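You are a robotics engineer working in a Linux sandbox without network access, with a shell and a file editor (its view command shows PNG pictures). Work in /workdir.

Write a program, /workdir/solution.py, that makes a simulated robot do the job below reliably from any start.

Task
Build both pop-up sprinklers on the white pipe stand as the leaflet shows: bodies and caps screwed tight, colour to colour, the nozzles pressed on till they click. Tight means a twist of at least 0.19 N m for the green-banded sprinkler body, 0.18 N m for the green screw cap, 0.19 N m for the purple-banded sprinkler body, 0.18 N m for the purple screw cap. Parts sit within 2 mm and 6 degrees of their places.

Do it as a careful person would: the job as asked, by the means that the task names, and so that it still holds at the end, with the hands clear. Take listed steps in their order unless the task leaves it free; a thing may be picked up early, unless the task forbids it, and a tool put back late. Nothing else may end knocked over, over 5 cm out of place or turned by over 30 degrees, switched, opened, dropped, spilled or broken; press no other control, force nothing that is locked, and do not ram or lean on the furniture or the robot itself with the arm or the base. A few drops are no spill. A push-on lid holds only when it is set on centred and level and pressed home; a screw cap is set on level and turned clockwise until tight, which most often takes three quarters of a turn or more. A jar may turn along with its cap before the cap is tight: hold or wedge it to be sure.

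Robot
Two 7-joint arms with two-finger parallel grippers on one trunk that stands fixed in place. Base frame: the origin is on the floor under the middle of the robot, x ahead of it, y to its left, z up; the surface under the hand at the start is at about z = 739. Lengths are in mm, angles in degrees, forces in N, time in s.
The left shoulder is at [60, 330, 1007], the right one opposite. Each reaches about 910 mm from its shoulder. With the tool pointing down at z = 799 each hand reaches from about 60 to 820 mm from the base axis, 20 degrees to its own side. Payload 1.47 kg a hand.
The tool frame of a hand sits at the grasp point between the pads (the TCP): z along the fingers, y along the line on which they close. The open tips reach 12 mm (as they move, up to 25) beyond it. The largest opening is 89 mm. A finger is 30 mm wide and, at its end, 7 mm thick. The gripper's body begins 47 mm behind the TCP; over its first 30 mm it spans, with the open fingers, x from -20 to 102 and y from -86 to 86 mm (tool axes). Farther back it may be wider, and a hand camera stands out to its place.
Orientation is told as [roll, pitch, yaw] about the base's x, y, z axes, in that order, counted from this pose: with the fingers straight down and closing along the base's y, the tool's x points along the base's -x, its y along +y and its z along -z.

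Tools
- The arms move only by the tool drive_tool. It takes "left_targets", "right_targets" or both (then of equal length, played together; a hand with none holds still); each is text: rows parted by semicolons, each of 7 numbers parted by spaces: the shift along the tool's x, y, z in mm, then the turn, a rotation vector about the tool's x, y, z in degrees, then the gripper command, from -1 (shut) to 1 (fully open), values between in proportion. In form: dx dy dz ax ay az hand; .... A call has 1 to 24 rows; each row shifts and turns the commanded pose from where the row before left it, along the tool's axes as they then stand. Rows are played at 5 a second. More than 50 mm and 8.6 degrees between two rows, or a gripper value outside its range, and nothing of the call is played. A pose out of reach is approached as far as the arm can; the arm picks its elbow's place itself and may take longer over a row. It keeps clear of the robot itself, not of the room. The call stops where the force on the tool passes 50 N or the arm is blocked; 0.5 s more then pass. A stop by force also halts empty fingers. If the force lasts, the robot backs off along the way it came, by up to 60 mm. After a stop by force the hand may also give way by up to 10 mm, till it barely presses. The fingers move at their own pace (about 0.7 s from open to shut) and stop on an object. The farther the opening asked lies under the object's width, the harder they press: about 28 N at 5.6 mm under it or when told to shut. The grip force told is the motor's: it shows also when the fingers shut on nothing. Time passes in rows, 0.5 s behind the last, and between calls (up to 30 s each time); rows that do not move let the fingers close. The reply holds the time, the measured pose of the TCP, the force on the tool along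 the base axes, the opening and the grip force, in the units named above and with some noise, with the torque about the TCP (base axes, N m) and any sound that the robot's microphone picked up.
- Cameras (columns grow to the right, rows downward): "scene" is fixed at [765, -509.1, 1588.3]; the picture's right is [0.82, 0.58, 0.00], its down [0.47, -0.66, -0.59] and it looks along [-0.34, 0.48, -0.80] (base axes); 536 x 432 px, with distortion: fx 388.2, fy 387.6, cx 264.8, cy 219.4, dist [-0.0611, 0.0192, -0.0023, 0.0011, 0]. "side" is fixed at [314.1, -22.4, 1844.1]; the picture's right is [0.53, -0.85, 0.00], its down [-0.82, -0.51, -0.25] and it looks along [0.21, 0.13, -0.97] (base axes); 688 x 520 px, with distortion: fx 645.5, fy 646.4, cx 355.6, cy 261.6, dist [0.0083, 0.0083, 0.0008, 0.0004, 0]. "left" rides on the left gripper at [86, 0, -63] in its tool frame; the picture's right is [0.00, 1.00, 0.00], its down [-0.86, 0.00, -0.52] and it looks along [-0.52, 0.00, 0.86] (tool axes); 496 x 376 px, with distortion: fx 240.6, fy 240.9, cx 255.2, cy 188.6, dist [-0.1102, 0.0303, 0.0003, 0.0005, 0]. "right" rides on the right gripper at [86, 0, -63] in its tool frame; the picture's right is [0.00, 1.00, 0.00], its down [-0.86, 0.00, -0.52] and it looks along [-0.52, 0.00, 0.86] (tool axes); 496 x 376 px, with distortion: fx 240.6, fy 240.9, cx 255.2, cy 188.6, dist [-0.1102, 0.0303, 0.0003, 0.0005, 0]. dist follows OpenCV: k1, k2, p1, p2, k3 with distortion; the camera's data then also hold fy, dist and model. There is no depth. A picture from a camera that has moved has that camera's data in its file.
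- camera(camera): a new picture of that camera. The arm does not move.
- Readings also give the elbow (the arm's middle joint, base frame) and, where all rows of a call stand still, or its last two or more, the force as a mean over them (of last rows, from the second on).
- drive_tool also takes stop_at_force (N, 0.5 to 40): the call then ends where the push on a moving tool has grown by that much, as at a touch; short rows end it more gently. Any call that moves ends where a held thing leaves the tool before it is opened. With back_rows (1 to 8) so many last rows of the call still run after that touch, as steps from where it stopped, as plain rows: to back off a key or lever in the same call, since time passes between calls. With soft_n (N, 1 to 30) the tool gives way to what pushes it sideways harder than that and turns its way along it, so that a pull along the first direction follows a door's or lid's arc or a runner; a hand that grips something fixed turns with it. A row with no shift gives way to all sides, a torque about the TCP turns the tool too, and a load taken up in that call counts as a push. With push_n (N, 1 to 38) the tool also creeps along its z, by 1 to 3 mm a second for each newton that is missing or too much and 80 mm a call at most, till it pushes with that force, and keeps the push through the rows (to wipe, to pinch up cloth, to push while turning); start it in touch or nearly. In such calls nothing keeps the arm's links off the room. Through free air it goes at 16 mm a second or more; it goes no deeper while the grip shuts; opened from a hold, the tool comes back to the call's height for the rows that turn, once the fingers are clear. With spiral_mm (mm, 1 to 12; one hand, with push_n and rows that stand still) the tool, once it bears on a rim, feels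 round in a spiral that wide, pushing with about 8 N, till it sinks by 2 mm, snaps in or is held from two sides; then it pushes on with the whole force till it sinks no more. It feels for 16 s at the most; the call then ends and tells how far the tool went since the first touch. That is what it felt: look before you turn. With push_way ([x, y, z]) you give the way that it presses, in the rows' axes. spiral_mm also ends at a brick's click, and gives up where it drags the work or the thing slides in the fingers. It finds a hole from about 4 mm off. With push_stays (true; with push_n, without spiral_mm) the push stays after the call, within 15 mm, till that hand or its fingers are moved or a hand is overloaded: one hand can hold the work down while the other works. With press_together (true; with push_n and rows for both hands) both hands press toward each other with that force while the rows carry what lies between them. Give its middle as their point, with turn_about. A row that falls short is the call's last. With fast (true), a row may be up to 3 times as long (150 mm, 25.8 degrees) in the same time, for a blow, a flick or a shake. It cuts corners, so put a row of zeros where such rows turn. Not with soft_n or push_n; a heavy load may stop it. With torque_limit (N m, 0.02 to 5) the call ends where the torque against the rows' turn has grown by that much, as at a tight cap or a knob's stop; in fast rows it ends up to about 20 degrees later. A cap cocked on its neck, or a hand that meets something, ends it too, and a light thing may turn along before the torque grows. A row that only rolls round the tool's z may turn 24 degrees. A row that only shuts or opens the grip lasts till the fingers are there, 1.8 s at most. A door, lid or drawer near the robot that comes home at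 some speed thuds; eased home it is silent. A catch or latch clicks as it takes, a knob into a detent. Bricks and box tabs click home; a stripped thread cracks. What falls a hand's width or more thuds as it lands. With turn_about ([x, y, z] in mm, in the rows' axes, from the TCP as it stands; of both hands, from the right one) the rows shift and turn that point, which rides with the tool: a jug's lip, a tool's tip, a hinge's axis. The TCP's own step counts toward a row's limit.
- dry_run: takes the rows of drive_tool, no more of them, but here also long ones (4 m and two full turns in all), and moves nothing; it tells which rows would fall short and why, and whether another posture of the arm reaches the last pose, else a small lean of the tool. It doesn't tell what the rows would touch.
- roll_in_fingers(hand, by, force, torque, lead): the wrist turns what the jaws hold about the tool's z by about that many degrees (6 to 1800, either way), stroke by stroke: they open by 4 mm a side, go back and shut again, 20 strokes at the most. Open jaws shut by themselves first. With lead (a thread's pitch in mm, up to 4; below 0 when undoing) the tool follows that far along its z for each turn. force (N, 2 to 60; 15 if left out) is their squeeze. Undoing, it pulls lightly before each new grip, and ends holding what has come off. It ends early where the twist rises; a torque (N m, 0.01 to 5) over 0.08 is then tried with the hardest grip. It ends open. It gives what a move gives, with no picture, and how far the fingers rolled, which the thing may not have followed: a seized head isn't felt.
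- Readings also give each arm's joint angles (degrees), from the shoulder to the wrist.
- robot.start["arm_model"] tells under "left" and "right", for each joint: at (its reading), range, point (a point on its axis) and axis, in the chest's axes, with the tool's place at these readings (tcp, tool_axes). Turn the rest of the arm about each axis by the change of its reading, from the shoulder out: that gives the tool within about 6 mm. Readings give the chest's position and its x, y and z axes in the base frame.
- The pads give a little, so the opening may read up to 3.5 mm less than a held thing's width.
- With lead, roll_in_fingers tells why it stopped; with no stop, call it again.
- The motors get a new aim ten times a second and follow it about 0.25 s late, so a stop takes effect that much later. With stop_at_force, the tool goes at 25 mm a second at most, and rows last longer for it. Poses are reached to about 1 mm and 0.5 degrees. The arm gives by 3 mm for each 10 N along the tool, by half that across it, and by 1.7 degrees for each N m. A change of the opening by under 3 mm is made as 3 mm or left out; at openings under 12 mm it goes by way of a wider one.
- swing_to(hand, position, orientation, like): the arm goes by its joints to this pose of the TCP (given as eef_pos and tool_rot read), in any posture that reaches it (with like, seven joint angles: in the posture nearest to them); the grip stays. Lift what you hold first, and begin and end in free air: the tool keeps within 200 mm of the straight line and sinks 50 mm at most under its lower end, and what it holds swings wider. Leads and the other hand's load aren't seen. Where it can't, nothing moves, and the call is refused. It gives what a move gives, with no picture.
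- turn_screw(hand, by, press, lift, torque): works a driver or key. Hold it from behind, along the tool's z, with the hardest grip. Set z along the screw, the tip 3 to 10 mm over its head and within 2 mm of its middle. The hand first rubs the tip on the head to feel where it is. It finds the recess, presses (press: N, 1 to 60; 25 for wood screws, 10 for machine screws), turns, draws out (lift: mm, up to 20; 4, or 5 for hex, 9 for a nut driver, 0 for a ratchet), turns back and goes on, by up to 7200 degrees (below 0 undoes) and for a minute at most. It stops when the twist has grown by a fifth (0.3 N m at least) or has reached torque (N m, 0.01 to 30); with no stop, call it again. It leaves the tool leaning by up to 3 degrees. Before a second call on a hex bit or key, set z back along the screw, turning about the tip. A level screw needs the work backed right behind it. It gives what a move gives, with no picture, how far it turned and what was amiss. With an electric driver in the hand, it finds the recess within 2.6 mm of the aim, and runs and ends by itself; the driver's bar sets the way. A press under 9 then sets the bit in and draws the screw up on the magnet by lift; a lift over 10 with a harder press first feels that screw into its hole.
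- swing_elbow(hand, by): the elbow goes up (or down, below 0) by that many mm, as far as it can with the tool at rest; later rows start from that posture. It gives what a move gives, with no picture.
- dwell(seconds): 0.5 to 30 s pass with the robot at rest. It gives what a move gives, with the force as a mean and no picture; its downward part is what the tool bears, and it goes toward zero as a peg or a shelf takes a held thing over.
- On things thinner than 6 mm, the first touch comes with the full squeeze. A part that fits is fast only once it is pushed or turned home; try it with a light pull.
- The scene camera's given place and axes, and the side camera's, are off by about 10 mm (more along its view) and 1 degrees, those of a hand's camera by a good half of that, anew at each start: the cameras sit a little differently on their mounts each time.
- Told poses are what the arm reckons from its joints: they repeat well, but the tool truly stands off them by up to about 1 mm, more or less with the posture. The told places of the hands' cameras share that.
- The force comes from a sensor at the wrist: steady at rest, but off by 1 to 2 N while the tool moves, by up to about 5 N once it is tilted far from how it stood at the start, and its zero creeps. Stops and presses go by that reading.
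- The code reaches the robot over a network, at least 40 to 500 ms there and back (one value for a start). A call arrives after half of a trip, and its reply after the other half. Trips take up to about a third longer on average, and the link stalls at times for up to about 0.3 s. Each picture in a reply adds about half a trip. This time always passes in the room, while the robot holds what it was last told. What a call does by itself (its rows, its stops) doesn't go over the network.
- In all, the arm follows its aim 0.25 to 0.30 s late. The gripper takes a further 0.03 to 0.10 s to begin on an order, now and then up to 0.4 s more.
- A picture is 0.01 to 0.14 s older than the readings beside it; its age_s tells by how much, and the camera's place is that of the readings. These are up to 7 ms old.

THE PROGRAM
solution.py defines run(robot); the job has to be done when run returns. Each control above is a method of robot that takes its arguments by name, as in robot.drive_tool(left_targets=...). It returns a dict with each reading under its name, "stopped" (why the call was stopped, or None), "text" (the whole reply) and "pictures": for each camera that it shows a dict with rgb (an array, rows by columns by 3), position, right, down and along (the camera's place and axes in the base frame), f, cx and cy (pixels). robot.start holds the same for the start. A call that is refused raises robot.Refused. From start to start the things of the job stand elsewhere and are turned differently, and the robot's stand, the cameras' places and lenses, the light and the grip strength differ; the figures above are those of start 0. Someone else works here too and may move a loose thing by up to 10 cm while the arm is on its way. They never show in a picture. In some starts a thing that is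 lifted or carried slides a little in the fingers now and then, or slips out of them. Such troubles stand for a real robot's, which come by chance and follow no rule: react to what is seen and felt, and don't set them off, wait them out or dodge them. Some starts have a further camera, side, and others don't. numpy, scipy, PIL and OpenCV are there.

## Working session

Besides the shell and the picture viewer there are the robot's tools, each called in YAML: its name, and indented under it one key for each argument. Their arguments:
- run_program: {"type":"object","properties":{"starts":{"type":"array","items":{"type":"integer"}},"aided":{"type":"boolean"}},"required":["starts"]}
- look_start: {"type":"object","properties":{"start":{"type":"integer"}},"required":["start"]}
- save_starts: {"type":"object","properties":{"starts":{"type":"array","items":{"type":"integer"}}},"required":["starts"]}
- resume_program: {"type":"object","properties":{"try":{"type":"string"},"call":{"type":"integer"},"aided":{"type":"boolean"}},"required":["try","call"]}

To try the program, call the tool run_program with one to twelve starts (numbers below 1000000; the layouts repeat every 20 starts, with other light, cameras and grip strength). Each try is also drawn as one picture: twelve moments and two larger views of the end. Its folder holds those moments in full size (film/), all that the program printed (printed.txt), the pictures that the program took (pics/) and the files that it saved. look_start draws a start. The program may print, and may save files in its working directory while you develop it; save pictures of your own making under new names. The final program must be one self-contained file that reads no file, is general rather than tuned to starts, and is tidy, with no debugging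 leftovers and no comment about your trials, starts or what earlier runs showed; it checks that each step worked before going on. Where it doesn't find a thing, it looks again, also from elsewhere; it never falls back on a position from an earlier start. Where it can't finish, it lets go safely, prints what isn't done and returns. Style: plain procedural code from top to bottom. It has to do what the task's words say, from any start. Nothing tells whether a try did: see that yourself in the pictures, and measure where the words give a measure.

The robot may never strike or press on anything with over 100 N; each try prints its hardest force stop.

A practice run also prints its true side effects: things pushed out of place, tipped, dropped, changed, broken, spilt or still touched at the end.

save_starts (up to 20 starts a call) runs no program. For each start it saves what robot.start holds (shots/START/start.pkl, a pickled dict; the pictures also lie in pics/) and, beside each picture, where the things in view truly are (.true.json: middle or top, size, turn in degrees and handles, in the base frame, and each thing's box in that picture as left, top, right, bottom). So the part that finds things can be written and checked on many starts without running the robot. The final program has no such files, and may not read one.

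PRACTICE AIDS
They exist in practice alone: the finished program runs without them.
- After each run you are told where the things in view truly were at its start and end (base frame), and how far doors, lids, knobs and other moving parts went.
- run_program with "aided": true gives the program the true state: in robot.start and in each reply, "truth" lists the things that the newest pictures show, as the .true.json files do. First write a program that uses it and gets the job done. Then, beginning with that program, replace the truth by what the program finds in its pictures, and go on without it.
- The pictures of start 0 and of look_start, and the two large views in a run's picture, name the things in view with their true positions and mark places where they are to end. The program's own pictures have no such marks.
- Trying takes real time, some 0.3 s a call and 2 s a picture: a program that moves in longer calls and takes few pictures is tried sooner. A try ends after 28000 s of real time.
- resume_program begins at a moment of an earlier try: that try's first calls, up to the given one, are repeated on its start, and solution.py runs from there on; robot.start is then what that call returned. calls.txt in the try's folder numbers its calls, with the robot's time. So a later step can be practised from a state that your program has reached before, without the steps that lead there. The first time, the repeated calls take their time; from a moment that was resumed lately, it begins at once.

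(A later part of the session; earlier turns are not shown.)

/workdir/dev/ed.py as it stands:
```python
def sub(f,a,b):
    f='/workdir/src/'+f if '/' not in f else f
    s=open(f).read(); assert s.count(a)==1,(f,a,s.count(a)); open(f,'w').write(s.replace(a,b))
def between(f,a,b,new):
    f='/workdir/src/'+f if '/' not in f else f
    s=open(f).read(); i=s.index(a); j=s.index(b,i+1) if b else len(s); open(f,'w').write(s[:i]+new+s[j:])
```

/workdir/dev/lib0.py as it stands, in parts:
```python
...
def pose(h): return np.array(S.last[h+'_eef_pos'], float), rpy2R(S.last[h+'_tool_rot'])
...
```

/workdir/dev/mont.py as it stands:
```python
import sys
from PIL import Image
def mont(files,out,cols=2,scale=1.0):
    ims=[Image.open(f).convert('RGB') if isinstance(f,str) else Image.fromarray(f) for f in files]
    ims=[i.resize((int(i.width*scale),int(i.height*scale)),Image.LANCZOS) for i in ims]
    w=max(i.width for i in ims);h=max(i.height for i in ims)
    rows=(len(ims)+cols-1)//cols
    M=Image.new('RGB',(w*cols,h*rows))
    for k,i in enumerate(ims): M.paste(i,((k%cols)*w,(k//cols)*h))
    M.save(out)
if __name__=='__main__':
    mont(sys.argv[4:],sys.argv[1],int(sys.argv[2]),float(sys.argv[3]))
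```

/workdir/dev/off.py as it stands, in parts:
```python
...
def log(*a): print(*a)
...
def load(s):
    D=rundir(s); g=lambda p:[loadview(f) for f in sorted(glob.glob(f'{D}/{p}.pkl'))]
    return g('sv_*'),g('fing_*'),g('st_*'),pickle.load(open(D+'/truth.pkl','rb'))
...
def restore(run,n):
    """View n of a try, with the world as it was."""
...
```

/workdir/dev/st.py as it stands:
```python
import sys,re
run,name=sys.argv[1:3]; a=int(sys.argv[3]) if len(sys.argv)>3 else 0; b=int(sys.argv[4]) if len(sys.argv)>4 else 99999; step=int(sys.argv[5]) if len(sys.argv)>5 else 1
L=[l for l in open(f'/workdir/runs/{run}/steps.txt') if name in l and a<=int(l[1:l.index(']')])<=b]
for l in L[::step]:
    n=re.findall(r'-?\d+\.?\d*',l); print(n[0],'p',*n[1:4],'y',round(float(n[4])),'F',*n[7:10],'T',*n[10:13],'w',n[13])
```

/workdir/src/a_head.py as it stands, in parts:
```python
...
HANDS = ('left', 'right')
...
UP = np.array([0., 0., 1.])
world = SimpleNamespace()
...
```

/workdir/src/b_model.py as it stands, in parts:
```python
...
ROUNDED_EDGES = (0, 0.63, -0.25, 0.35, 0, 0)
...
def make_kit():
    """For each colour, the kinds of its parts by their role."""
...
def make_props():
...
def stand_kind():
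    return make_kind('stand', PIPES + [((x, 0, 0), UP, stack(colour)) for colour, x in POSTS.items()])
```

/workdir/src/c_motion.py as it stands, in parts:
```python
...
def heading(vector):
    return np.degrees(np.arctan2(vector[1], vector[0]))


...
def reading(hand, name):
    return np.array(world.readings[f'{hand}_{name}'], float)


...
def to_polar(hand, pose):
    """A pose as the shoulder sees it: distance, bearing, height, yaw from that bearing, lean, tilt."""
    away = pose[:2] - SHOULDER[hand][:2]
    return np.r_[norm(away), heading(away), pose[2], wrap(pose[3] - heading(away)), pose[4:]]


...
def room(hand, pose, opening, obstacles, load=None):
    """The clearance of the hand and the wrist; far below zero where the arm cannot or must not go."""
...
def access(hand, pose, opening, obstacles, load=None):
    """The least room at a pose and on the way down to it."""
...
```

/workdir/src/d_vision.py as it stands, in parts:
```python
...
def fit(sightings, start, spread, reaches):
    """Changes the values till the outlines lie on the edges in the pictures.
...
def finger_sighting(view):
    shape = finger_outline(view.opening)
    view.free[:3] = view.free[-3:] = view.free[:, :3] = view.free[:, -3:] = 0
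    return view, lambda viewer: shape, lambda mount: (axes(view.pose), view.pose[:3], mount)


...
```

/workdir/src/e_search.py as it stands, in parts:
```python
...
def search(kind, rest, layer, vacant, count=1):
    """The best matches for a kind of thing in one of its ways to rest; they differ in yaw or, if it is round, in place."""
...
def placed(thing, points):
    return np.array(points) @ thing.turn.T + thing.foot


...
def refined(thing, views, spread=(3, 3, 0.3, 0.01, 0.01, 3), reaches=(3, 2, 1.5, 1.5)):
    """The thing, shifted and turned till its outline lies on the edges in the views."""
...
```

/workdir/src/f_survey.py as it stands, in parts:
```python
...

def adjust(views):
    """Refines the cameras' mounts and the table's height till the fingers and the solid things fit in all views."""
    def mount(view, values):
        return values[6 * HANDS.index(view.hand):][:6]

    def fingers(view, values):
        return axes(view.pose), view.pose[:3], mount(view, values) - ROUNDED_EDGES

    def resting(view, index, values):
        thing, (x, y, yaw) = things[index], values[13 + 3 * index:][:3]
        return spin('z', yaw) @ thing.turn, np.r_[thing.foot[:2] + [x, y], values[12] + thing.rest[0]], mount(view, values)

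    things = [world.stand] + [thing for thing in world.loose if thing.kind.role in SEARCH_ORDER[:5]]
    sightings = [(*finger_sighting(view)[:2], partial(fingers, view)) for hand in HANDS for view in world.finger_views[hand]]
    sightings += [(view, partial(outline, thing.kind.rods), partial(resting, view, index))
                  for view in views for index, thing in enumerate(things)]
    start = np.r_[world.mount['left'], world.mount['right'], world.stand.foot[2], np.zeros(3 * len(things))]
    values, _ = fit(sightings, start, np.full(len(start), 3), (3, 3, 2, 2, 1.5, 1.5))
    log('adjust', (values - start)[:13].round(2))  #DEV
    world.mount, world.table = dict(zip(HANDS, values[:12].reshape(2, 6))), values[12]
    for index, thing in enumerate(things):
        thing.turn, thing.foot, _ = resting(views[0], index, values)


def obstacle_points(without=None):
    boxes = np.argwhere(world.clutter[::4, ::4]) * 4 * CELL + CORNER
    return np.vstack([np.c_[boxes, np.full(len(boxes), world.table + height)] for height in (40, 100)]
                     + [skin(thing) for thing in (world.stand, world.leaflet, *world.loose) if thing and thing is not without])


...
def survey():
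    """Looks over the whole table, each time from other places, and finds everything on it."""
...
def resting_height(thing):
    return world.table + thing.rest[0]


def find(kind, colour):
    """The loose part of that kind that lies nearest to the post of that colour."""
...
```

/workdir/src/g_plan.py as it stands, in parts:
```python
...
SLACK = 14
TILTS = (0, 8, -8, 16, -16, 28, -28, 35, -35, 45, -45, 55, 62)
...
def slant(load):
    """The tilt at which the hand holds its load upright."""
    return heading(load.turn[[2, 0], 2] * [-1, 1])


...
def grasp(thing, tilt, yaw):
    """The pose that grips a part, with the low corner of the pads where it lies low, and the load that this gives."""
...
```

```bash
cd /workdir/runs && tail -42 019_start24/log.txt | cut -c1-210; cd ..; python3 dev/st.py 019_start24 "red nozzle" | tail -12
```

```text
[3670 p224]   TRUTH nozzle filter [535.0, 64.0, 923.0] -1.0 0 [912.0, 934.0]
[3678 p225]   near [('stand', 0.97), ('red nozzle', 0.83)]
[3678 p225]   CHECK [-0.23  0.59 -0.08] 0.71 1.0
[3678 p225] PLAN yellow nozzle [446. 251. 739.] 4 ('left', 0.0, -15.152119343687104, True)
[3701 p227]   near [('stand', 0.99), ('yellow nozzle', 1.0)]
[3701 p227]    close yellow nozzle [447. 251. 748.] 0 score 0.82 0.79 1.76 err 0.3 
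[3708 p228]   low [ 0.08 -0.1   1.32] z 1.88 0.82 0.82 0.81
[3716 p228]   gripped 20.9 20.9 [-0.27 -0.41 -0.09  0.35  0.    0.1 ] [0.1 0.  0.  0.  0.  0. ] [-0.3  0.   0.3]
[3717 p229]   load [-0.3 -0.9  0.1  0.7] [0.69] [0.66] 1.1 20.9
[3730 p230]   load [-0.5 -0.7  0.4  0.2] [0.75] [0.72] 1.1 20.9
[3739 p231]   load [ 0.2 -1.6  0.   0.9] [0.85] [0.76] 1.5 20.9
[3739 p231]   near [('stand', 0.97)]
[3739 p231]   stand [ 0.7 -0.8 -0.8] 1.38
[3744 p232]   load [-0.4 -1.   0.2  0.6] [0.72] [0.71] 1.3 20.9
[3744 p232]   aim [-0.33 -0.2   0.  ] 0.58 [-1.24  1.01  0.  ] 0.62
[3768 p232]   FITTED yellow nozzle [0.1 0.6 3.4] [-0.7  1.8 23.7] False
[3790 p232]   >> stopped in row 8 (left hand): the force on the tool changed by as much as was asked; the commanded pose now lies on the row's line, as far along as the tool got [] {'stop_at_force': 4} 0.0
[3806 p232]   >>  ['heard: snap'] {} 0.0
[3806 p232]   tamp [-0.3  1.1 24. ] 0.8 True
[3817 p233]   TRUTH yellow spray nozzle [570.0, 178.0, 899.0] 126.0 1 [890.0, 907.0]
[3824 p234]   near [('stand', 0.99)]
[3824 p234]   CHECK [-0.42 -0.26  1.4 ] 0.79 1.0
[3824 p234] PLAN red nozzle [583. -69. 739.] 6 ('right', 0.0, 49.069635497367216, True)
[3843 p236]   near [('stand', 0.93), ('red nozzle', 1.0)]
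[3843 p236]    close red nozzle [583. -66. 748.] 0 score 0.88 0.66 1.59 err 3.1 
[3850 p237]   low [0.08 0.01 0.26] z 0.35 0.56 0.41 0.76
[3858 p237]   gripped 20.9 20.9 [ 0.44 -0.01  0.11  0.03 -0.1  -0.  ] [0.  0.1 0.  0.  0.  0. ] [-0.2 -0.3  0. ]
[3859 p238]   TRUTH load off [-2.3  0.2 -1.3] tilt 0 0.1
[3859 p238]   load [-1.8 -1.  -0.   5.7] [0.63] [0.47] 2.6 20.9
[3872 p239]   load [-2.  -1.  -0.   7.8] [0.63] [0.37] 2.7 20.9
[3880 p240]   TRUTH load off [-1.8  1.4 -1.4] tilt 0 0.1
[3880 p240]   load [-2.8 -0.2 -0.   6.5] [0.61] [0.46] 2.6 20.9
[3880 p240]   near [('stand', 0.96)]
[3880 p240]   stand [-0.2  1.   1.1] 1.22
[3884 p241]   load [-2.  -1.1  0.1  5.8] [0.72] [0.28] 2.9 20.9
[3884 p241]   aim [-0.12 -0.83  0.  ] 0.62 [-0.67  0.44  0.  ] 0.65
[3909 p241]   FITTED red nozzle [-1.   0.   4.9] [-2.3 -1.9 23.9] False
[3929 p241]   >> stopped in row 7 (right hand): the force on the tool changed by as much as was asked; the commanded pose now lies on the row's line, as far along as the tool got [] {'stop_at_force': 4} 0.0
[3957 p241]   tamp [-2.4 -2.  43.6] 6.8 False
[3968 p242]   TRUTH red spray nozzle [533.0, 60.0, 938.0] 178.0 29 [923.0, 952.0]
[3975 p243]   near [('stand', 0.95)]
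[3975 p243]   CHECK [-0.75  0.09  0.56] 0.33 0.98
3908 p -0.3 -0.5 190.4 y 40 F -3.2 -2.4 22.4 T 0.12 0.12 0.03 w 20.9
3909 p -0.3 -0.4 190.3 y 40 F -2.3 -1.9 23.9 T 0.15 0.12 0.02 w 20.9
3910 p -0.3 -0.4 190.2 y 40 F -0.9 0. 20.9 T 0.18 0.08 -0. w 20.9
3911 p -0.6 -0.5 190.2 y 40 F 1.4 1.7 17.1 T 0.16 0.01 -0.01 w 20.9
3913 p -0.6 -0.5 190.2 y 40 F 0.9 0.6 15.1 T 0.12 -0.01 -0.01 w 20.9
3914 p -0.8 -0.4 190.2 y 40 F 2. 1.1 12.4 T 0.13 -0.02 -0.02 w 20.9
3915 p -0.8 -0.5 190.2 y 40 F 1.3 0.8 10.3 T 0.1 -0.02 -0.01 w 20.9
3916 p -0.9 -0.6 190.2 y 40 F 2.2 1.2 7.4 T 0.11 -0.03 -0.02 w 20.9
3917 p -1.5 -0.7 189.9 y 40 F 0.5 0.5 5.4 T 0.06 0.01 -0.01 w 20.9
3919 p -1.7 -0.7 189.9 y 40 F 2. 1. 2.7 T 0.03 -0.02 -0.01 w 20.9
3920 p -1.8 -0.9 189.9 y 40 F 0.9 0.1 1.4 T -0.02 -0.01 -0. w 20.9
3921 p -1.9 -0.8 191. y 40 F 0.1 0.1 0.3 T -0.02 0.02 -0. w 20.9
```

```bash
cd /workdir/runs && grep -E 'mount|adjust|table|close |  low|PLAN' 019_start24/log.txt | sed 's/^\[[0-9]* //; s/  */ /g' | cut -c1-170 | head -90
```

```text
p2] mount left [(array([ 2.29, 3.9 , 16.9 , 0.47, 0.2 , 0.16]), 0.98)]
p4] mount right [(array([-1.7 , 1.42, -5.22, 0.06, -0.54, -0.27]), 1.0)]
p16] adjust [ 0.17 -0.28 0.2 -0.24 -0.04 0.13 1.03 1.05 2.91 0.27 -0.01 0.12 -2.2 ]
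p16] adjust [ 0.17 0.57 0.85 0.09 -0.04 -0.05 0.47 -0.03 -0.06 -0.01 -0.04 -0.03 -0.41]
p16] table 739.2 stand [552.7 122. 739.2] 0.31 0.62
p16] PLAN green body [699. 76. 757.] 383 ('left', 8.0, 33.034226842113945, False)
p18] close green body [734. 99. 758.] 90 score 0.38 0.8 1.63 err 0.6 
p19] low [-0.01 -0.2 1.06] z 1.7 0.54 0.05 0.0
p19] PLAN green body [699. 75. 758.] 383 ('left', 8.0, 32.94388067639719, False)
p33] table 739.2 stand [552.8 122. 739.4] 0.35 0.75
p33] PLAN green body [599. 92. 758.] 360 ('left', 0.0, 11.658940811543099, False)
p35] close green body [640. 100. 759.] 90 score 0.43 0.9 1.7 err 0.6 
p36] low [0.03 0.1 0.48] z 1.86 0.84 0.76 1.0
p40] PLAN green body [390. 105. 757.] 214 ('left', 45.0, 290.800001395571, False)
p42] close green body [372. 143. 758.] 90 score 0.66 0.73 1.57 err 1.0 
p43] low [-0.03 0.32 1.1 ] z 1.78 0.84 0.87 1.0
p47] PLAN green body [390. 105. 740.] 4 ('left', 0.0, 330.0, True)
p49] close green body [390. 105. 783.] 0 score 0.66 0.68 1.55 err 0.2 
p50] low [ 0.16 0.03 -0.36] z 0.62 0.65 0.65 0.99
p54] >> stopped in row 5 (left hand): the torque grew by the amount asked; the commanded pose is now the measured one [] {'torque_limit': 0.12} 37.3
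p56] PLAN purple body [402. -93. 758.] 208 ('left', 45.0, 306.09130872703645, False)
p58] close purple body [366. -45. 758.] 90 score 0.52 0.83 1.67 err 0.8 
p59] low [-0.14 -0.09 0.85] z 1.93 0.8 0.82 0.99
p63] PLAN purple body [417. -84. 741.] 3 ('right', 0.0, 30.0, True)
p65] close purple body [413. -87. 799.] 0 score 0.64 0.54 1.39 err 1.5 
p66] low [ 0.05 -0.83 0.36] z 0.71 0.5 0.52 0.94
p70] >> stopped in row 5 (right hand): the torque grew by the amount asked; the commanded pose is now the measured one [] {'torque_limit': 0.12} 36.7
p72] PLAN short stem [636. 335. 739.] 5 ('left', 0.0, 357.73112115705726, True)
p74] close short stem [636. 335. 789.] 0 score 0.57 0.78 1.62 err 0.8 
p75] low [ 0.02 -0.09 0.35] z 1.0 0.78 0.79 0.97
p82] PLAN short stem [606. 347. 739.] 3 ('left', 0.0, 0.0, True)
p84] close short stem [605. 348. 789.] 0 score 0.57 0.78 1.64 err 0.5 
p85] low [ 0.01 -0.11 0.33] z 0.95 0.79 0.79 0.98
p91] PLAN tall stem [ 530. -118. 739.] 2 ('right', 0.0, 18.105586884694162, True)
p93] close tall stem [ 529. -119. 806.] 0 score 0.6 0.68 1.44 err 1.5 
p94] low [-0.04 -0.03 -0.5 ] z -0.82 0.74 0.86 0.95
p100] PLAN short spring [443. 406. 739.] 5 ('left', 0.0, 10.698774714431849, True)
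p102] close short spring [443. 406. 769.] 0 score 0.75 0.8 1.84 err 0.3 
p103] low [ 0.12 -0.25 1.31] z 1.49 0.81 0.8 0.88
p116] table 739.2 stand [554.1 119.3 739.3] 0.21 0.74
p116] PLAN short spring [444. 408. 739.] 5 ('left', 0.0, 6.469889572783806, True)
p118] close short spring [443. 408. 769.] 0 score 0.74 0.78 1.8 err 1.7 
p119] low [ 0.1 -0.17 0.98] z 1.24 0.83 0.84 0.92
p125] PLAN tall spring [ 350. -232. 751.] 8 ('left', 0.0, 294.2520147899696, True)
p127] close tall spring [ 349. -233. 798.] 0 score 0.68 0.81 1.73 err 0.7 
p128] low [ 0.1 -0.3 0.7] z 0.75 0.83 0.86 0.83
p134] PLAN seal [765. 202. 739.] 14 ('left', 0.0, 25.872467112240344, True)
p136] close seal [765. 201. 747.] 0 score 0.75 0.88 1.64 err 0.5 
p137] low [-0.04 -0.01 0.28] z 0.89 0.88 0.86 1.0
p143] PLAN seal [ 550. -195. 739.] 2 ('right', 0.0, 10.619251741753317, True)
p145] close seal [ 550. -196. 746.] 0 score 0.86 0.81 1.54 err 1.5 
p146] low [ 0.09 -0.66 -0.3 ] z -0.25 0.82 0.84 1.0
p159] table 739.2 stand [553.4 119.6 739.5] 0.2 0.75
p159] PLAN seal [ 476. -219. 740.] 3 ('right', 0.0, 20.2962684178311, True)
p161] close seal [ 475. -220. 746.] 0 score 0.86 0.79 1.52 err 1.0 
p162] low [ 0.21 -0.36 0.12] z 0.17 0.81 0.83 1.0
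p168] PLAN green cap [748. 312. 739.] 10 ('left', 0.0, -3.01287070655286, True)
p170] close green cap [748. 311. 748.] 0 score 0.59 0.72 1.52 err 0.7 
p171] low [-0.32 -0.09 0.69] z 0.96 0.72 0.7 1.0
p175] >> stopped in row 4 (left hand): the torque grew by the amount asked; the commanded pose is now the measured one [] {'torque_limit': 0.12} 44.5
p177] PLAN purple cap [ 566. -313. 738.] 2 ('right', 0.0, 356.8924476303047, True)
p179] close purple cap [ 565. -314. 748.] 0 score 0.67 0.63 1.43 err 0.9 
p180] low [-0.13 -0.34 -0.1 ] z -0.01 0.64 0.77 1.0
p184] >> stopped in row 4 (right hand): the torque grew by the amount asked; the commanded pose is now the measured one [] {'torque_limit': 0.12} 45.5
p186] PLAN filter [434. 187. 740.] 5 ('left', 0.0, 324.55157997314575, True)
p188] close filter [434. 187. 751.] 0 score 0.73 0.94 1.78 err 0.1 
p189] low [-0.03 -0.11 0.5 ] z 1.35 0.87 0.74 0.94
p195] PLAN filter [ 638. -210. 739.] 6 ('right', 0.0, 377.91664197923967, True)
p197] close filter [ 637. -210. 750.] 0 score 0.71 0.78 1.44 err 1.0 
p198] low [ 0.09 -0.51 -0.14] z -0.13 0.8 0.82 0.94
p211] table 739.2 stand [552.4 119.7 739.3] 0.18 0.75
p211] PLAN filter [745. -26. 746.] 460 ('right', -35.0, 177.08578239366054, False)
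p213] close filter [755. -25. 746.] 90 score 0.76 0.67 1.48 err 3.5 
p214] low [-0.07 0.19 -0.03] z 0.02 0.6 0.48 0.88
p214] PLAN filter [744. -26. 746.] 465 ('right', -35.0, 185.75966815143929, False)
p216] close filter [757. -24. 746.] 90 score 0.77 0.74 1.53 err 2.3 
p216] PLAN filter [768. -24. 746.] 119 ('right', 45.0, 1.664751950898875, True)
p218] close filter [757. -24. 746.] 90 score 0.78 0.72 1.52 err 2.5 
p219] low [ 0.23 -0.34 0.68] z 0.8 0.63 0.47 0.9
p225] PLAN yellow nozzle [446. 251. 739.] 4 ('left', 0.0, -15.152119343687104, True)
p227] close yellow nozzle [447. 251. 748.] 0 score 0.82 0.79 1.76 err 0.3 
p228] low [ 0.08 -0.1 1.32] z 1.88 0.82 0.82 0.81
p234] PLAN red nozzle [583. -69. 739.] 6 ('right', 0.0, 49.069635497367216, True)
p236] close red nozzle [583. -66. 748.] 0 score 0.88 0.66 1.59 err 3.1 
p237] low [0.08 0.01 0.26] z 0.35 0.56 0.41 0.76
```

```bash
cd /workdir && cat > /tmp/a.py <<'E'
exec(open('/workdir/dev/off.py').read())
for run in sys.argv[1:]:
  N=len(glob.glob(f'/workdir/runs/{run}/v*.pkl')); last={}
  for n in range(17,N+1):
    v=restore(run,n)
    if v.opening<85: continue
    v.free[:]=1
    m=world.mount[v.hand]-ROUNDED_EDGES
    r,s=fit([finger_sighting(v)],m,[.01,.01,.01,2,2,2],(8,6,4,3,2))
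    d=(r-m)[3:]
    if v.hand not in last or norm(d-last[v.hand])>.45: print(run,n,v.hand,d.round(2),s.round(2)); last[v.hand]=d
E
OMP_NUM_THREADS=1 python3 /tmp/a.py 019_start24 019_start26 019_start22 019_start33 | head -60
```

```text
019_start24 17 left [-0.11  0.05 -0.02] [0.49]
019_start24 24 left [ 0.23 -0.4  -0.06] [0.49]
019_start24 27 left [0.36 0.33 0.67] [0.5]
019_start24 28 right [0.01 0.01 0.12] [0.62]
019_start24 34 left [ 0.53 -0.57 -0.76] [0.78]
019_start24 35 left [-0.09  0.11  0.05] [0.53]
019_start24 42 left [ 0.7  -0.75 -0.97] [0.79]
019_start24 48 left [-0.17 -0.25 -0.09] [0.57]
019_start24 49 left [ 0.86 -0.99 -1.19] [0.73]
019_start24 55 left [-0.1   0.26  0.18] [0.59]
019_start24 57 left [-0.21 -0.3   0.06] [0.49]
019_start24 58 left [0.09 0.12 0.02] [0.53]
019_start24 64 right [1.31 0.81 2.73] [0.52]
019_start24 65 right [-0.04 -0.07  0.08] [0.61]
019_start24 72 right [-0.1  -1.03  0.22] [0.59]
019_start24 91 left [ 0.51 -0.89 -0.86] [0.49]
019_start24 92 right [-0.07 -0.15 -0.15] [0.44]
019_start24 101 left [-0.12  0.1  -0.01] [0.34]
019_start24 106 left [ 0.29 -0.16  0.04] [0.5]
019_start24 110 left [-0.29 -0.17  0.11] [0.49]
019_start24 117 left [0.1  0.09 0.  ] [0.61]
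019_start24 118 left [ 0.35 -0.54 -0.6 ] [0.77]
019_start24 124 left [ 0.02  0.18 -0.01] [0.51]
019_start24 125 left [-0.03 -0.31 -0.12] [0.55]
019_start24 126 left [-0.13  0.14  0.02] [0.46]
019_start24 127 left [ 0.02 -0.37 -0.14] [0.55]
019_start24 134 left [ 0.78 -1.02 -1.15] [0.72]
019_start24 135 left [-0.03  0.13  0.06] [0.53]
019_start24 151 left [0.47 0.56 1.05] [0.74]
019_start24 152 left [ 0.89 -0.82 -1.06] [0.72]
019_start24 153 left [-0.03 -0.12  0.02] [0.74]
019_start24 170 left [ 0.69 -0.72 -0.75] [0.8]
019_start24 176 left [0.12 0.27 0.09] [0.58]
019_start24 185 right [-0.44  0.    0.11] [0.65]
019_start24 186 right [ 0.04 -0.17  0.13] [0.59]
019_start24 187 left [-0.03 -0.34  0.02] [0.26]
019_start24 201 left [ 0.64 -0.76 -0.93] [0.76]
019_start24 202 left [ 0.23 -0.13 -0.05] [0.73]
019_start24 205 left [-0.21  0.    0.  ] [0.46]
019_start24 227 left [ 0.7  -0.92 -0.88] [0.76]
019_start24 233 left [-0.06 -0.23 -0.03] [0.58]
019_start26 17 left [ 0.29 -0.1   0.02] [1.]
019_start26 27 right [-0.    0.09  0.09] [0.99]
019_start22 17 left [ 0.71 -0.01 -0.05] [0.81]
019_start22 33 right [ 0.22 -0.02  0.04] [0.95]
019_start22 41 left [0.34 0.33 0.4 ] [0.68]
019_start22 47 left [ 0.65  0.03 -0.08] [0.77]
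019_start22 57 left [0.3  0.24 0.43] [0.7]
019_start22 58 left [ 0.7  -0.04  0.01] [0.8]
019_start22 146 left [0.2  0.48 0.37] [0.78]
019_start22 152 left [ 0.57  0.03 -0.02] [0.99]
019_start33 17 left [-0.16  0.17 -0.08] [0.97]
019_start33 33 right [ 0.74 -0.15  0.03] [0.28]
019_start33 34 right [ 0.77 -0.71 -0.12] [0.44]
019_start33 40 right [ 0.39 -0.96 -0.98] [0.77]
019_start33 41 right [ 0.72 -0.28  0.02] [0.62]
019_start33 60 right [ 0.55 -0.06  0.65] [0.62]
019_start33 61 right [ 0.15 -1.13 -1.04] [0.72]
019_start33 62 right [ 0.84 -0.34  0.01] [0.61]
019_start33 80 right [0.26 0.13 0.95] [0.62]
```

```bash
cd /workdir && cat > /tmp/a.py <<'E'
exec(open('/workdir/dev/off.py').read())
run='019_start24'
for n in [4,11,28,65,93,145,179,197,206,208,211,212,213,216,218,225,235,236,243]:
    try: v=restore(run,n)
    except Exception as e: print(n,e); continue
    if v.opening<85 or v.hand!='right': print(n,v.hand,v.opening); continue
    v.free[:]=1
    m=np.array([-1.7 , 1.42, -5.22, 0.06, -0.54, -0.27])-ROUNDED_EDGES
    r,s=fit([finger_sighting(v)],m,[3,3,3,.01,.01,.01],(8,6,4,3,2))
    print(n,v.opening,(r-m)[:3].round(2),s.round(2),v.pose.round(),reading('right','joint angles').round())
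E
OMP_NUM_THREADS=1 python3 /tmp/a.py; grep -n -E 'TRUTH.*(red|filter)' runs/019_start24/log.txt | cut -c1-150
```

```text
4 88.7 [-0.02 -0.01 -0.07] [0.99] [ 640. -469. 1071.  -15.    0.   31.] [-21.   1.   8. 111.  -1.  37.   2.]
11 88.7 [-0.1   0.06  0.15] [1.] [ 640. -470. 1070.  -15.    0.   31.] [-22.   1.   9. 111.  -2.  37.   3.]
28 88.7 [ 0.09 -0.05  0.18] [0.99] [ 610. -531. 1070.  -15.    0.   31.] [-16.  -1.  -5. 114.   5.  37.  -9.]
65 88.7 [-0.1   0.01  0.08] [0.99] [417. -84. 919.  30.   0.  -0.] [ 12.  -4.  22. 129.   2.  54.   3.]
93 88.7 [-0.15 -0.03  0.25] [0.99] [ 530. -118.  945.   18.   -0.    0.] [ -1.  11.  27. 109.  -6.  62.  10.]
145 88.7 [-0.16 -0.24  0.41] [0.97] [ 550. -195.  975.   11.    0.   -0.] [-30.  11.  49. 107.  -9.  67.  11.]
179 88.4 [-0.22 -0.16  0.07] [1.] [ 566. -314.  976.   -3.   -0.   -0.] [-118.  -15.  114.  107.   15.   68.   -5.]
197 88.7 [-0.01 -0.09  0.08] [0.99] [ 638. -209.  976.   18.    0.   -0.] [-129.  -34.  126.   83.   28.   77.  -23.]
206 88.7 [-0.33  0.11  0.25] [1.] [ 609. -530. 1070.  -15.    0.   31.] [-118.    8.  100.  113.   -8.   37.   -0.]
208 88.7 [-0.32  0.12  0.63] [0.99] [ 371. -220. 1070.   -0.    0.   31.] [-115.   59.  157.  149.  -45.   71.   58.]
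211 88.7 [-0.46  0.1   0.41] [0.99] [ 340. -540. 1070. -165.   -0.   15.] [-153.   25.  135.  115.  -24.   97.  152.]
212 88.7 [-0.11 -0.13  0.32] [0.96] [694. -23. 976.  -3.   0.  15.] [-128.  -45.  138.   64.   24.   66.   19.]
213 88.7 [-0.38  0.26  0.43] [0.93] [695. -23. 976. 177.   0. -15.] [-132.  -43.  147.   64.   16.   65. -158.]
216 88.7 [0.11 0.2  0.5 ] [1.] [ 693.  -31.  976. -175.    0.  -15.] [-133.  -40.  148.   68.   17.   62. -168.]
218 88.7 [ 0.19 -0.33  0.33] [0.99] [696. -26. 976.   2.  -0.  15.] [-121.  -51.  122.   64.   39.   70.    8.]
225 88.7 [ 0.26  0.07 -0.13] [1.] [533.  64. 977. 144.   0.  -0.] [-116.  -33.  145.   75.   18.   77. -115.]
235 88.7 [-0.16  0.19 -0.11] [0.94] [ 582.  -68.  978. -131.    0.    0.] [-123.  -27.  140.   85.   17.   74.  146.]
236 88.7 [-0.07  0.07 -0.19] [0.99] [582. -69. 978.  49.   0.   0.] [-128.  -25.  148.   86.   14.   73.  -31.]
243 88.7 [ 0.08 -0.1  -0.07] [0.98] [535.  64. 987.  39.   0.   0.] [-107.  -40.  127.   72.   31.   82.  -16.]
361:[3269 p194]   TRUTH nozzle filter [570.0, 178.0, 888.0] 39.0 0 [877.0, 899.0]
373:[3330 p200]   TRUTH nozzle filter [758.0, -26.0, 745.0] -87.0 82 [735.0, 756.0]
409:[3670 p224]   TRUTH nozzle filter [535.0, 64.0, 923.0] -1.0 0 [912.0, 934.0]
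448:[3968 p242]   TRUTH red spray nozzle [533.0, 60.0, 938.0] 178.0 29 [923.0, 952.0]
```

```bash
cd /workdir && cat > /tmp/a.py <<'E'
exec(open('/workdir/dev/off.py').read())
import re
for s in (21,22,23,24,25,26,32,33,36,37):
    run=f'019_start{s}'; L=open(f'/workdir/runs/{run}/log.txt').read().split('\n')
    d=sum(np.array(re.findall(r'-?\d+\.\d*',l.split('adjust')[1]),float) for l in L if 'adjust' in l)
    e={'left':[],'right':[]}; z={'left':[],'right':[]}; su={'left':[],'right':[]}; h=None
    for l in L:
        if 'PLAN' in l: h='left' if "'left'" in l else 'right'
        if ' close ' in l: e[h].append(float(l.split('err')[1].split()[0]))
        if '  low' in l: a=l.split(' z ')[1].split(); z[h].append(float(a[0])); su[h].append(float(a[2]))
    f=lambda x:round(float(np.median(x)),2) if x else None
    for i,h in enumerate(HANDS): print(s,h[0],d[6*i:6*i+6],'err',f(e[h]),'z',f(z[h]),'sup',f(su[h]),len(e[h]),'table',d[12].round(1))
E
OMP_NUM_THREADS=1 python3 /tmp/a.py
```

```text
21 l [ 0.22 -0.27  0.59 -0.25 -0.04 -0.01] err 0.5 z 0.53 sup 0.76 2 table 0.2
21 r [-0.18 -0.25 -0.24 -0.11  0.08 -0.12] err None z None sup None 0 table 0.2
22 l [-0.18  0.97 -1.15  0.17 -0.01 -0.08] err 1.15 z 0.2 sup 0.84 16 table 0.9
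22 r [ 0.    0.75 -0.21  0.38 -0.02 -0.02] err 0.5 z -0.17 sup 0.87 3 table 0.9
23 l [ 0.68 -0.46  0.38 -0.26 -0.28 -0.01] err 0.65 z 0.95 sup 0.84 10 table -1.0
23 r [-0.04  0.23 -0.11  0.08  0.03 -0.02] err 0.6 z 0.69 sup 0.71 9 table -1.0
24 l [ 0.34  0.29  1.05 -0.15 -0.08  0.08] err 0.6 z 1.29 sup 0.8 14 table -2.6
24 r [ 1.5   1.02  2.85  0.26 -0.05  0.09] err 1.5 z 0.02 sup 0.77 10 table -2.6
25 l [ 0.06  0.16  0.77  0.08 -0.12  0.01] err 1.3 z 0.45 sup 0.83 5 table -0.8
25 r [ 0.17  0.26 -0.26  0.1  -0.02  0.1 ] err 0.8 z 0.06 sup 0.73 6 table -0.8
26 l [-0.11  0.03  0.24 -0.16  0.06 -0.08] err 1.0 z 0.1 sup 0.79 18 table 0.8
26 r [-0.14 -0.2  -0.09 -0.16  0.03 -0.16] err 0.45 z 0.23 sup 0.83 6 table 0.8
32 l [ 0.26  0.45  0.19  0.18 -0.06  0.05] err 0.4 z 0.23 sup 0.8 7 table -0.4
32 r [-0.15  0.06 -0.15  0.01  0.08 -0.03] err 0.5 z 0.48 sup 0.75 11 table -0.4
33 l [-0.22  0.53  0.    0.34  0.2  -0.02] err 1.15 z 0.5 sup 0.73 6 table 1.0
33 r [ 1.01  1.6  -2.4   0.38  0.    0.13] err 0.7 z 0.74 sup 0.83 13 table 1.0
36 l [ 0.16 -0.8   0.78 -0.5   0.08  0.12] err 0.4 z -0.24 sup 0.65 10 table 0.2
36 r [ 0.04  0.34  0.87  0.06  0.1  -0.03] err 0.6 z -0.47 sup 0.89 7 table 0.2
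37 l [ 0.49  0.11  0.03 -0.08 -0.2   0.12] err None z None sup None 0 table -3.3
37 r [-0.09 -0.92  0.58 -0.73  0.12  0.01] err None z None sup None 0 table -3.3
```

```bash
cd /workdir && cat > dev/t16.py <<'E'
exec(open('/workdir/dev/off.py').read())
import re
log=lambda *a:None
src=open('/workdir/src/f_survey.py').read()
src=src[src.index('def adjust'):src.index('def obstacle_points')].replace('in world.finger_views[hand]]','in world.finger_views[hand]] * W')
exec(src)
for s in sys.argv[1:]:
    run=f'019_start{s}'; L=open(f'/workdir/runs/{run}/log.txt').read().split('\n')
    pn=lambda l:int(re.search(r' p(\d+)\]',l).group(1))
    M={l.split()[3]:(pn(l),np.array(re.findall(r'-?\d+\.\d*',l.split('array')[-1])[:6],float)) for l in L if ' mount ' in l}
    last=pn([l for l in L if 'adjust' in l][0])
    lows=[pn(l) for l in L if '  low' in l and float(l.split()[-1])>.5]
    for W in (0,1,10):
        FV={}
        for h in HANDS:
            FV[h]=[restore(run,M[h][0]-k) for k in (0,1)]
            for v in FV[h]: v.free[:]=1
        V=[restore(run,n) for n in range(M['right'][0]+1,last+1)]
        restore(run,last+1); world.finger_views=FV; world.mount={h:M[h][1] for h in HANDS}
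        if W: adjust(V); adjust(V)
        mount,table=world.mount,world.table
        R={h:[] for h in HANDS}
        for n in lows:
            vs=[restore(run,k) for k in (n-2,n-1,n)]; world.mount,world.table=mount,table
            t=world.loose[-1]; t=refined(t,vs,(3,3,1,.01,.01,3),(4,3,2,1.5,1.5))
            c=placed(t,t.kind.length/2*UP)
            e=min([norm((c-u['centre'])[:2]) for v in vs for u in v.truth if all(x in u['name'] for x in t.kind.name.split())],default=np.nan)
            R[vs[0].hand].append([e,t.foot[2]-resting_height(t),t.support,refined(t,vs[-1:],[.01]*6,[1.5]).support])
        for h in HANDS:
            if R[h]: print(s,W,h[0],(mount[h]-M[h][1]).round(1),round(table,1),np.nanmean(R[h],0).round(2),flush=True)
E
(OMP_NUM_THREADS=1 python3 dev/t16.py 24 22 36 > /tmp/o1 2>&1 &  OMP_NUM_THREADS=1 python3 dev/t16.py 33 23 32 > /tmp/o2 2>&1; wait); sort -k1,1 -k3,3 -k2,2n /tmp/o1 /tmp/o2
```

```text
22 0 l [0. 0. 0. 0. 0. 0.] 734.7 [ 0.78 -0.42  0.83  0.78]
22 1 l [-0.2  1.  -1.2  0.2 -0.  -0.1] 734.7 [0.87 0.32 0.86 0.83]
22 10 l [-0.   0.2 -0.3  0.1 -0.  -0.1] 734.2 [ 0.8  -0.01  0.86  0.83]
22 0 r [0. 0. 0. 0. 0. 0.] 734.7 [0.49 0.55 0.82 0.89]
22 1 r [ 0.   0.8 -0.2  0.4 -0.  -0. ] 734.7 [ 0.29 -0.14  0.89  0.86]
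22 10 r [ 0.   0.6 -0.1  0.4 -0.  -0. ] 734.2 [0.3  0.28 0.89 0.86]
23 0 l [0. 0. 0. 0. 0. 0.] 730.5 [0.73 0.5  0.72 0.79]
23 1 l [ 0.7 -0.5  0.4 -0.3 -0.3 -0. ] 730.5 [0.56 1.02 0.83 0.84]
23 10 l [ 0.5 -0.5  0.2 -0.3 -0.3 -0. ] 730.6 [0.56 0.93 0.82 0.83]
23 0 r [0. 0. 0. 0. 0. 0.] 730.5 [0.63 0.63 0.78 0.72]
23 1 r [-0.   0.2 -0.1  0.1  0.  -0. ] 730.5 [0.66 0.63 0.76 0.71]
23 10 r [-0.1  0.1 -0.1  0.1  0.  -0. ] 730.6 [0.66 0.45 0.77 0.71]
24 0 l [0. 0. 0. 0. 0. 0.] 739.2 [1.03 0.73 0.71 0.71]
24 1 l [ 0.4  0.3  1.1 -0.1 -0.1  0.1] 739.1 [0.56 1.36 0.8  0.79]
24 10 l [ 0.2 -0.3  0.1 -0.3 -0.1  0.1] 741.0 [ 0.58 -0.78  0.8   0.77]
24 0 r [0. 0. 0. 0. 0. 0.] 739.2 [1.48 1.31 0.81 0.77]
24 1 r [ 1.5  1.   2.9  0.3 -0.   0.1] 739.1 [1.7  0.19 0.69 0.69]
24 10 r [-0.1  0.3  0.1  0.2  0.1  0. ] 741.0 [ 1.4  -0.99  0.82  0.76]
32 0 l [0. 0. 0. 0. 0. 0.] 742.4 [0.34 0.74 0.84 0.81]
32 1 l [ 0.3  0.4  0.2  0.2 -0.1  0. ] 742.4 [0.41 0.52 0.85 0.81]
32 10 l [ 0.1  0.3 -0.1  0.2 -0.   0. ] 742.6 [0.37 0.29 0.85 0.81]
32 0 r [0. 0. 0. 0. 0. 0.] 742.4 [0.46 0.46 0.75 0.74]
32 1 r [-0.2  0.1 -0.2  0.   0.1 -0. ] 742.4 [0.46 0.37 0.76 0.72]
32 10 r [-0.2  0.  -0.1  0.   0.1 -0. ] 742.6 [0.46 0.2  0.76 0.72]
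33 0 l [0. 0. 0. 0. 0. 0.] 731.6 [0.88 0.69 0.68 0.77]
33 1 l [-0.2  0.5  0.   0.3  0.2 -0. ] 731.6 [0.77 0.53 0.78 0.72]
33 10 l [-0.4  0.5  0.   0.4  0.2 -0. ] 730.7 [0.71 1.36 0.76 0.69]
33 0 r [0. 0. 0. 0. 0. 0.] 731.6 [ 0.74 -0.04  0.76  0.83]
33 1 r [ 1.   1.6 -2.4  0.4  0.   0.1] 731.6 [0.72 0.79 0.76 0.81]
33 10 r [-0.1  0.6 -0.6  0.3  0.1  0.1] 730.7 [0.49 0.57 0.84 0.82]
36 0 l [0. 0. 0. 0. 0. 0.] 734.0 [1.18 0.01 0.57 0.65]
36 1 l [ 0.2 -0.8  0.8 -0.5  0.1  0.1] 734.0 [ 0.37 -0.17  0.74  0.67]
36 10 l [-0.1 -1.   0.4 -0.5  0.1  0.1] 734.6 [ 0.39 -0.87  0.74  0.66]
36 0 r [0. 0. 0. 0. 0. 0.] 734.0 [ 0.45 -0.35  0.88  0.88]
36 1 r [ 0.   0.3  0.9  0.1  0.1 -0. ] 734.0 [ 0.59 -0.32  0.89  0.88]
36 10 r [-0.3  0.1  0.1  0.   0.1 -0. ] 734.6 [ 0.49 -1.11  0.88  0.87]
```

```bash
cd /workdir && cat > /tmp/e.py <<'E'
exec(open('/workdir/dev/ed.py').read())
sub('f_survey.py',"""    sightings = [(*finger_sighting(view)[:2], partial(fingers, view)) for hand in HANDS for view in world.finger_views[hand]]
""","""    sightings = 6 * [(*finger_sighting(view)[:2], partial(fingers, view)) for view in sum(world.finger_views.values(), [])]
""")
E
python3 /tmp/e.py; cat >> dev/off.py <<'E'
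def resurvey(run):
    """Repeats the first survey of a try offline."""
    import re
    global look_from,T,dev_found
    L=open(glob.glob(f'/workdir/runs/{run}')[0]+'/log.txt').read().split('\n')
    pn=lambda l:int(re.search(r' p(\d+)\]',l).group(1))
    M={l.split()[3]:(pn(l),np.array(re.findall(r'-?\d+\.\d*',l.split('array')[-1])[:6],float)) for l in L if ' mount ' in l}
    last=pn([l for l in L if 'adjust' in l][0]); FV={}
    for h in HANDS:
        FV[h]=[restore(run,M[h][0]-k) for k in (0,1)]
        for v in FV[h]: v.free[:]=1
    V=[restore(run,n) for n in range(M['right'][0]+1,last+1)]; T=sum([v.truth or [] for v in V],[])
    world.finger_views=FV; world.surveys=0; it=iter(V); look_from=lambda h,p:next(it)
    survey(); return V
def dump(f):
    d=lambda t:t and dict(name=t.kind.name,**{k:v for k,v in vars(t).items() if k!='kind'})
    pickle.dump({**{k:getattr(world,k) for k in 'table fitted clutter top rim'.split()},'things':[d(t) for t in (world.stand,world.leaflet,*world.loose)]},open(f,'wb'))
def undump(f):
    if not hasattr(world,'kit'): world.kit=make_kit(); world.props=make_props()
    vars(world).update(pickle.load(open(f,'rb')),load=None,doubt=False)
    K={k.name:k for k in [*world.kit['green'].values(),*world.kit['purple'].values(),*vars(world.props).values(),stand_kind()]}
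    world.stand,world.leaflet,*world.loose=[SimpleNamespace(kind=K[t['name']],**{k:v for k,v in t.items() if k!='name'}) for t in world.things]
E
mkdir -p worlds; cat > /tmp/a.py <<'E'
exec(open('/workdir/dev/off.py').read())
for s in sys.argv[1:]:
    resurvey(f'019_start{s}'); dump(f'/workdir/worlds/{s}.pkl')
E
(OMP_NUM_THREADS=1 python3 /tmp/a.py 21 22 23 24 25 > /tmp/o1 2>&1 & OMP_NUM_THREADS=1 python3 /tmp/a.py 37 26 32 33 36 >/tmp/o2 2>&1; wait); grep -v adjust /tmp/o1 /tmp/o2 -h; cat dev/t14.py
```

```text
   survey short stem 0 [0.77 0.7  1.65 0.27] false [  0.     0.72   0.78   1.72 451.27]
table 749.2 stand [508.3 111.4 749.2] 0.23 0.65
   survey short stem 0 [0.72 0.83 1.74 1.3 ] false [  0.     0.72   0.68   1.57 545.85]
   survey tall spring 0 [0.53 0.76 1.5  1.04] false [  0.     0.55   0.71   1.5  568.55]
table 734.2 stand [621.4 200.9 734.2] 0.31 0.72
   survey short stem 0 [0.71 0.7  1.64 0.93] false [  0.     0.71   0.73   1.7  418.72]
   survey short spring 0 [0.64 0.7  1.59 0.91] false [  0.     0.63   0.56   1.35 662.96]
table 730.6 stand [577.8  -4.7 730.6] 0.2 0.59
   survey tall stem 0 [0.6  0.79 1.62 1.04] false [  0.     0.46   0.65   1.44 465.02]
table 740.9 stand [552.4 122.5 740.9] 0.31 0.62
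   survey tall stem 0 [0.64 0.72 1.58 0.58] false [  0.     0.49   0.75   1.58 318.43]
   survey short spring 0 [0.67 0.83 1.73 0.59] false [  0.     0.58   0.78   1.48 779.68]
table 736.0 stand [614.3 -31.5 736. ] 0.36 0.72
   survey short stem 0 [0.72 0.76 1.7  1.25] false [  0.     0.66   0.67   1.49 447.97]
   survey tall stem 0 [0.68 0.77 1.65 0.84] false [  0.     0.53   0.7    1.49 449.29]
   survey holder 0 [0.64 0.49 0.98 3.75] false None
   survey tall spring 0 [0.59 0.52 1.32 3.68] false [  0.     0.39   0.68   1.32 780.16]
table 732.4 stand [ 626.9 -109.6  732.4] 0.24 0.49
   survey short stem 0 [0.73 0.86 1.8  0.49] false [  0.     0.58   0.76   1.56 601.8 ]
table 729.9 stand [473.1 207.2 729.9] 0.24 0.67
   survey short stem 0 [0.72 0.81 1.66 0.59] false [  0.     0.68   0.72   1.56 601.32]
   survey tall spring 0 [0.55 0.67 1.47 0.34] false [  0.     0.55   0.66   1.48 685.83]
MISSING, found ['green body', 'purple body', 'green cap', 'purple cap', 'yellow nozzle', 'red nozzle', 'short stem', 'tall stem', 'seal', 'seal', 'holder', 'short spring', 'tall spring', 'filter', 'filter']
table 742.6 stand [578.1  72.5 742.6] 0.36 0.74
   survey tall stem 0 [0.61 0.82 1.66 0.84] false [  0.     0.45   0.72   1.5  201.7 ]
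table 731.5 stand [517.8  18.8 731.5] 0.27 0.58
   survey short stem 0 [0.68 0.72 1.62 0.43] false [  0.     0.69   0.59   1.41 558.13]
   survey short spring 0 [0.56 0.69 1.48 0.82] false [  0.     0.57   0.77   1.47 835.85]
table 734.6 stand [452.6 -75.5 734.6] 0.25 0.61
exec(open('/workdir/dev/off.py').read())
travel=grip=lambda *a:None
for s in map(int,sys.argv[1:]):
    sv,fg,st,T=load(s)
    vars(world).update(kit=make_kit(), props=make_props(), table=740., tone={},
                       opening=dict.fromkeys(HANDS, WIDE_OPEN), mount=dict.fromkeys(HANDS, np.zeros(6)),
                       fitted={colour: ['post'] for colour in POSTS}, stand=None, leaflet=None, loose=[],
                       clutter=np.zeros(CELLS, bool), load=None, clicked=False, doubt=True, surveys=0)
    for i,h in enumerate(HANDS): world.mount[h]=mount_from_fingers([sv[6*i],fg[i]])[0]
    it=iter(sv); look=lambda h:cover_fingers(next(it))
    print('START',s,T[0]['foot_top_z'][0]); survey()
    for role,colour in product(STEPS,POSTS):
        t0=time.time(); th=find(world.kit[colour][role],colour); _log=log; log=lambda *a:None
        p=plan(th,colour); log=_log
        pose,ld=grasp(th,*p[1:3]); gap=access(p[0],pose,ld.width+SLACK,obstacle_points(th))
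        world.loose=[o for o in world.loose if o is not th]
        if p[1] or not p[3] or gap<14: print('  ',th.kind.name,th.foot.round(),p[0],p[1],round(p[2]),'gap',round(gap),'direct' if p[3] else staging(p[0],ld,colour,th.foot),round(time.time()-t0,1))
        world.fitted[colour].append(role); world.stand.kind=stand_kind()
```

```bash
cd /workdir && cat > /tmp/a.py <<'E'
exec(open('/workdir/dev/off.py').read())
for s,colour in ((21,'purple'),(37,'green')):
    undump(f'/workdir/worlds/{s}.pkl')
    if s==21:
        world.loose=[t for t in world.loose if t.kind.name!='green body']; world.fitted['green'].append('body'); world.stand.kind=stand_kind()
    th=find(world.kit[colour]['body'],colour); print(s,th.foot,heading(th.turn[:,2]),[(t.kind.name,t.foot.round()) for t in world.loose if norm(t.foot-placed(th,th.kind.hold*UP))<130 and t is not th])
    ob=obstacle_points(th)
    for hand,turn in product(HANDS,(0,180)):
        r=[]
        for tilt in sorted(TILTS):
            pose,load=grasp(th,tilt,heading(th.turn[:,2])+turn)
            r.append((tilt,round(slant(load)),round(room(hand,pose,load.width+SLACK,ob)),round(access(hand,pose,load.width+SLACK,ob))))
        print(hand,turn,round(to_polar(hand,pose)[3]),[x for x in r if x[2]>-99])
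E
OMP_NUM_THREADS=1 python3 /tmp/a.py
```

```text
21 [695.01 360.28 767.39] -84.97450817773796 [('filter', array([665., 270., 749.]))]
left 0 -80 [(-45, 45, -8, -8), (-35, 55, 0, 0), (-28, 62, 0, 0), (-16, 74, 0, 0), (-8, 82, 0, 0), (0, 90, 0, 0), (8, 98, 0, 0), (16, 106, -1, -1), (28, 118, -3, -3), (35, 125, -5, -5), (45, 135, -7, -7), (55, 145, -7, -7), (62, 152, -7, -7)]
left 180 103 [(-45, -135, -8, -8), (-35, -125, -6, -6), (-28, -118, -4, -4), (-16, -106, -2, -2), (-8, -98, 0, 0), (0, -90, 0, 0), (8, -82, 0, 0), (16, -74, 0, 0), (28, -62, 0, 0), (35, -55, 0, 0), (45, -45, -7, -7)]
right 0 -128 []
right 180 53 []
37 [439.22 189.56 750.64] 41.66824029864 [('holder', array([542., 310., 732.])), ('short spring', array([466., 268., 732.]))]
left 0 56 [(-45, 45, -8, -8), (-35, 55, -7, -7), (-28, 62, -7, -7), (-16, 74, -7, -7), (-8, 82, -7, -7), (0, 90, -7, -7), (8, 98, -7, -7), (16, 106, -7, -7), (28, 118, -6, -6), (35, 125, -6, -6), (55, 145, -3, -3), (62, 152, -2, -2)]
left 180 -127 [(-35, -125, -6, -6), (-28, -118, -6, -6), (-16, -106, -6, -6), (-8, -98, -7, -7), (0, -90, -7, -7), (8, -82, -7, -7), (16, -74, -7, -7), (28, -62, -7, -7), (35, -55, -7, -7), (45, -45, -7, -7), (55, -35, -7, -7), (62, -28, -7, -7)]
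right 0 -11 [(0, 90, -7, -7), (8, 98, -7, -7), (16, 106, -7, -7), (28, 118, -6, -6), (35, 125, -6, -6), (45, 135, -5, -5), (55, 145, -3, -3), (62, 152, -2, -2)]
right 180 169 []
```

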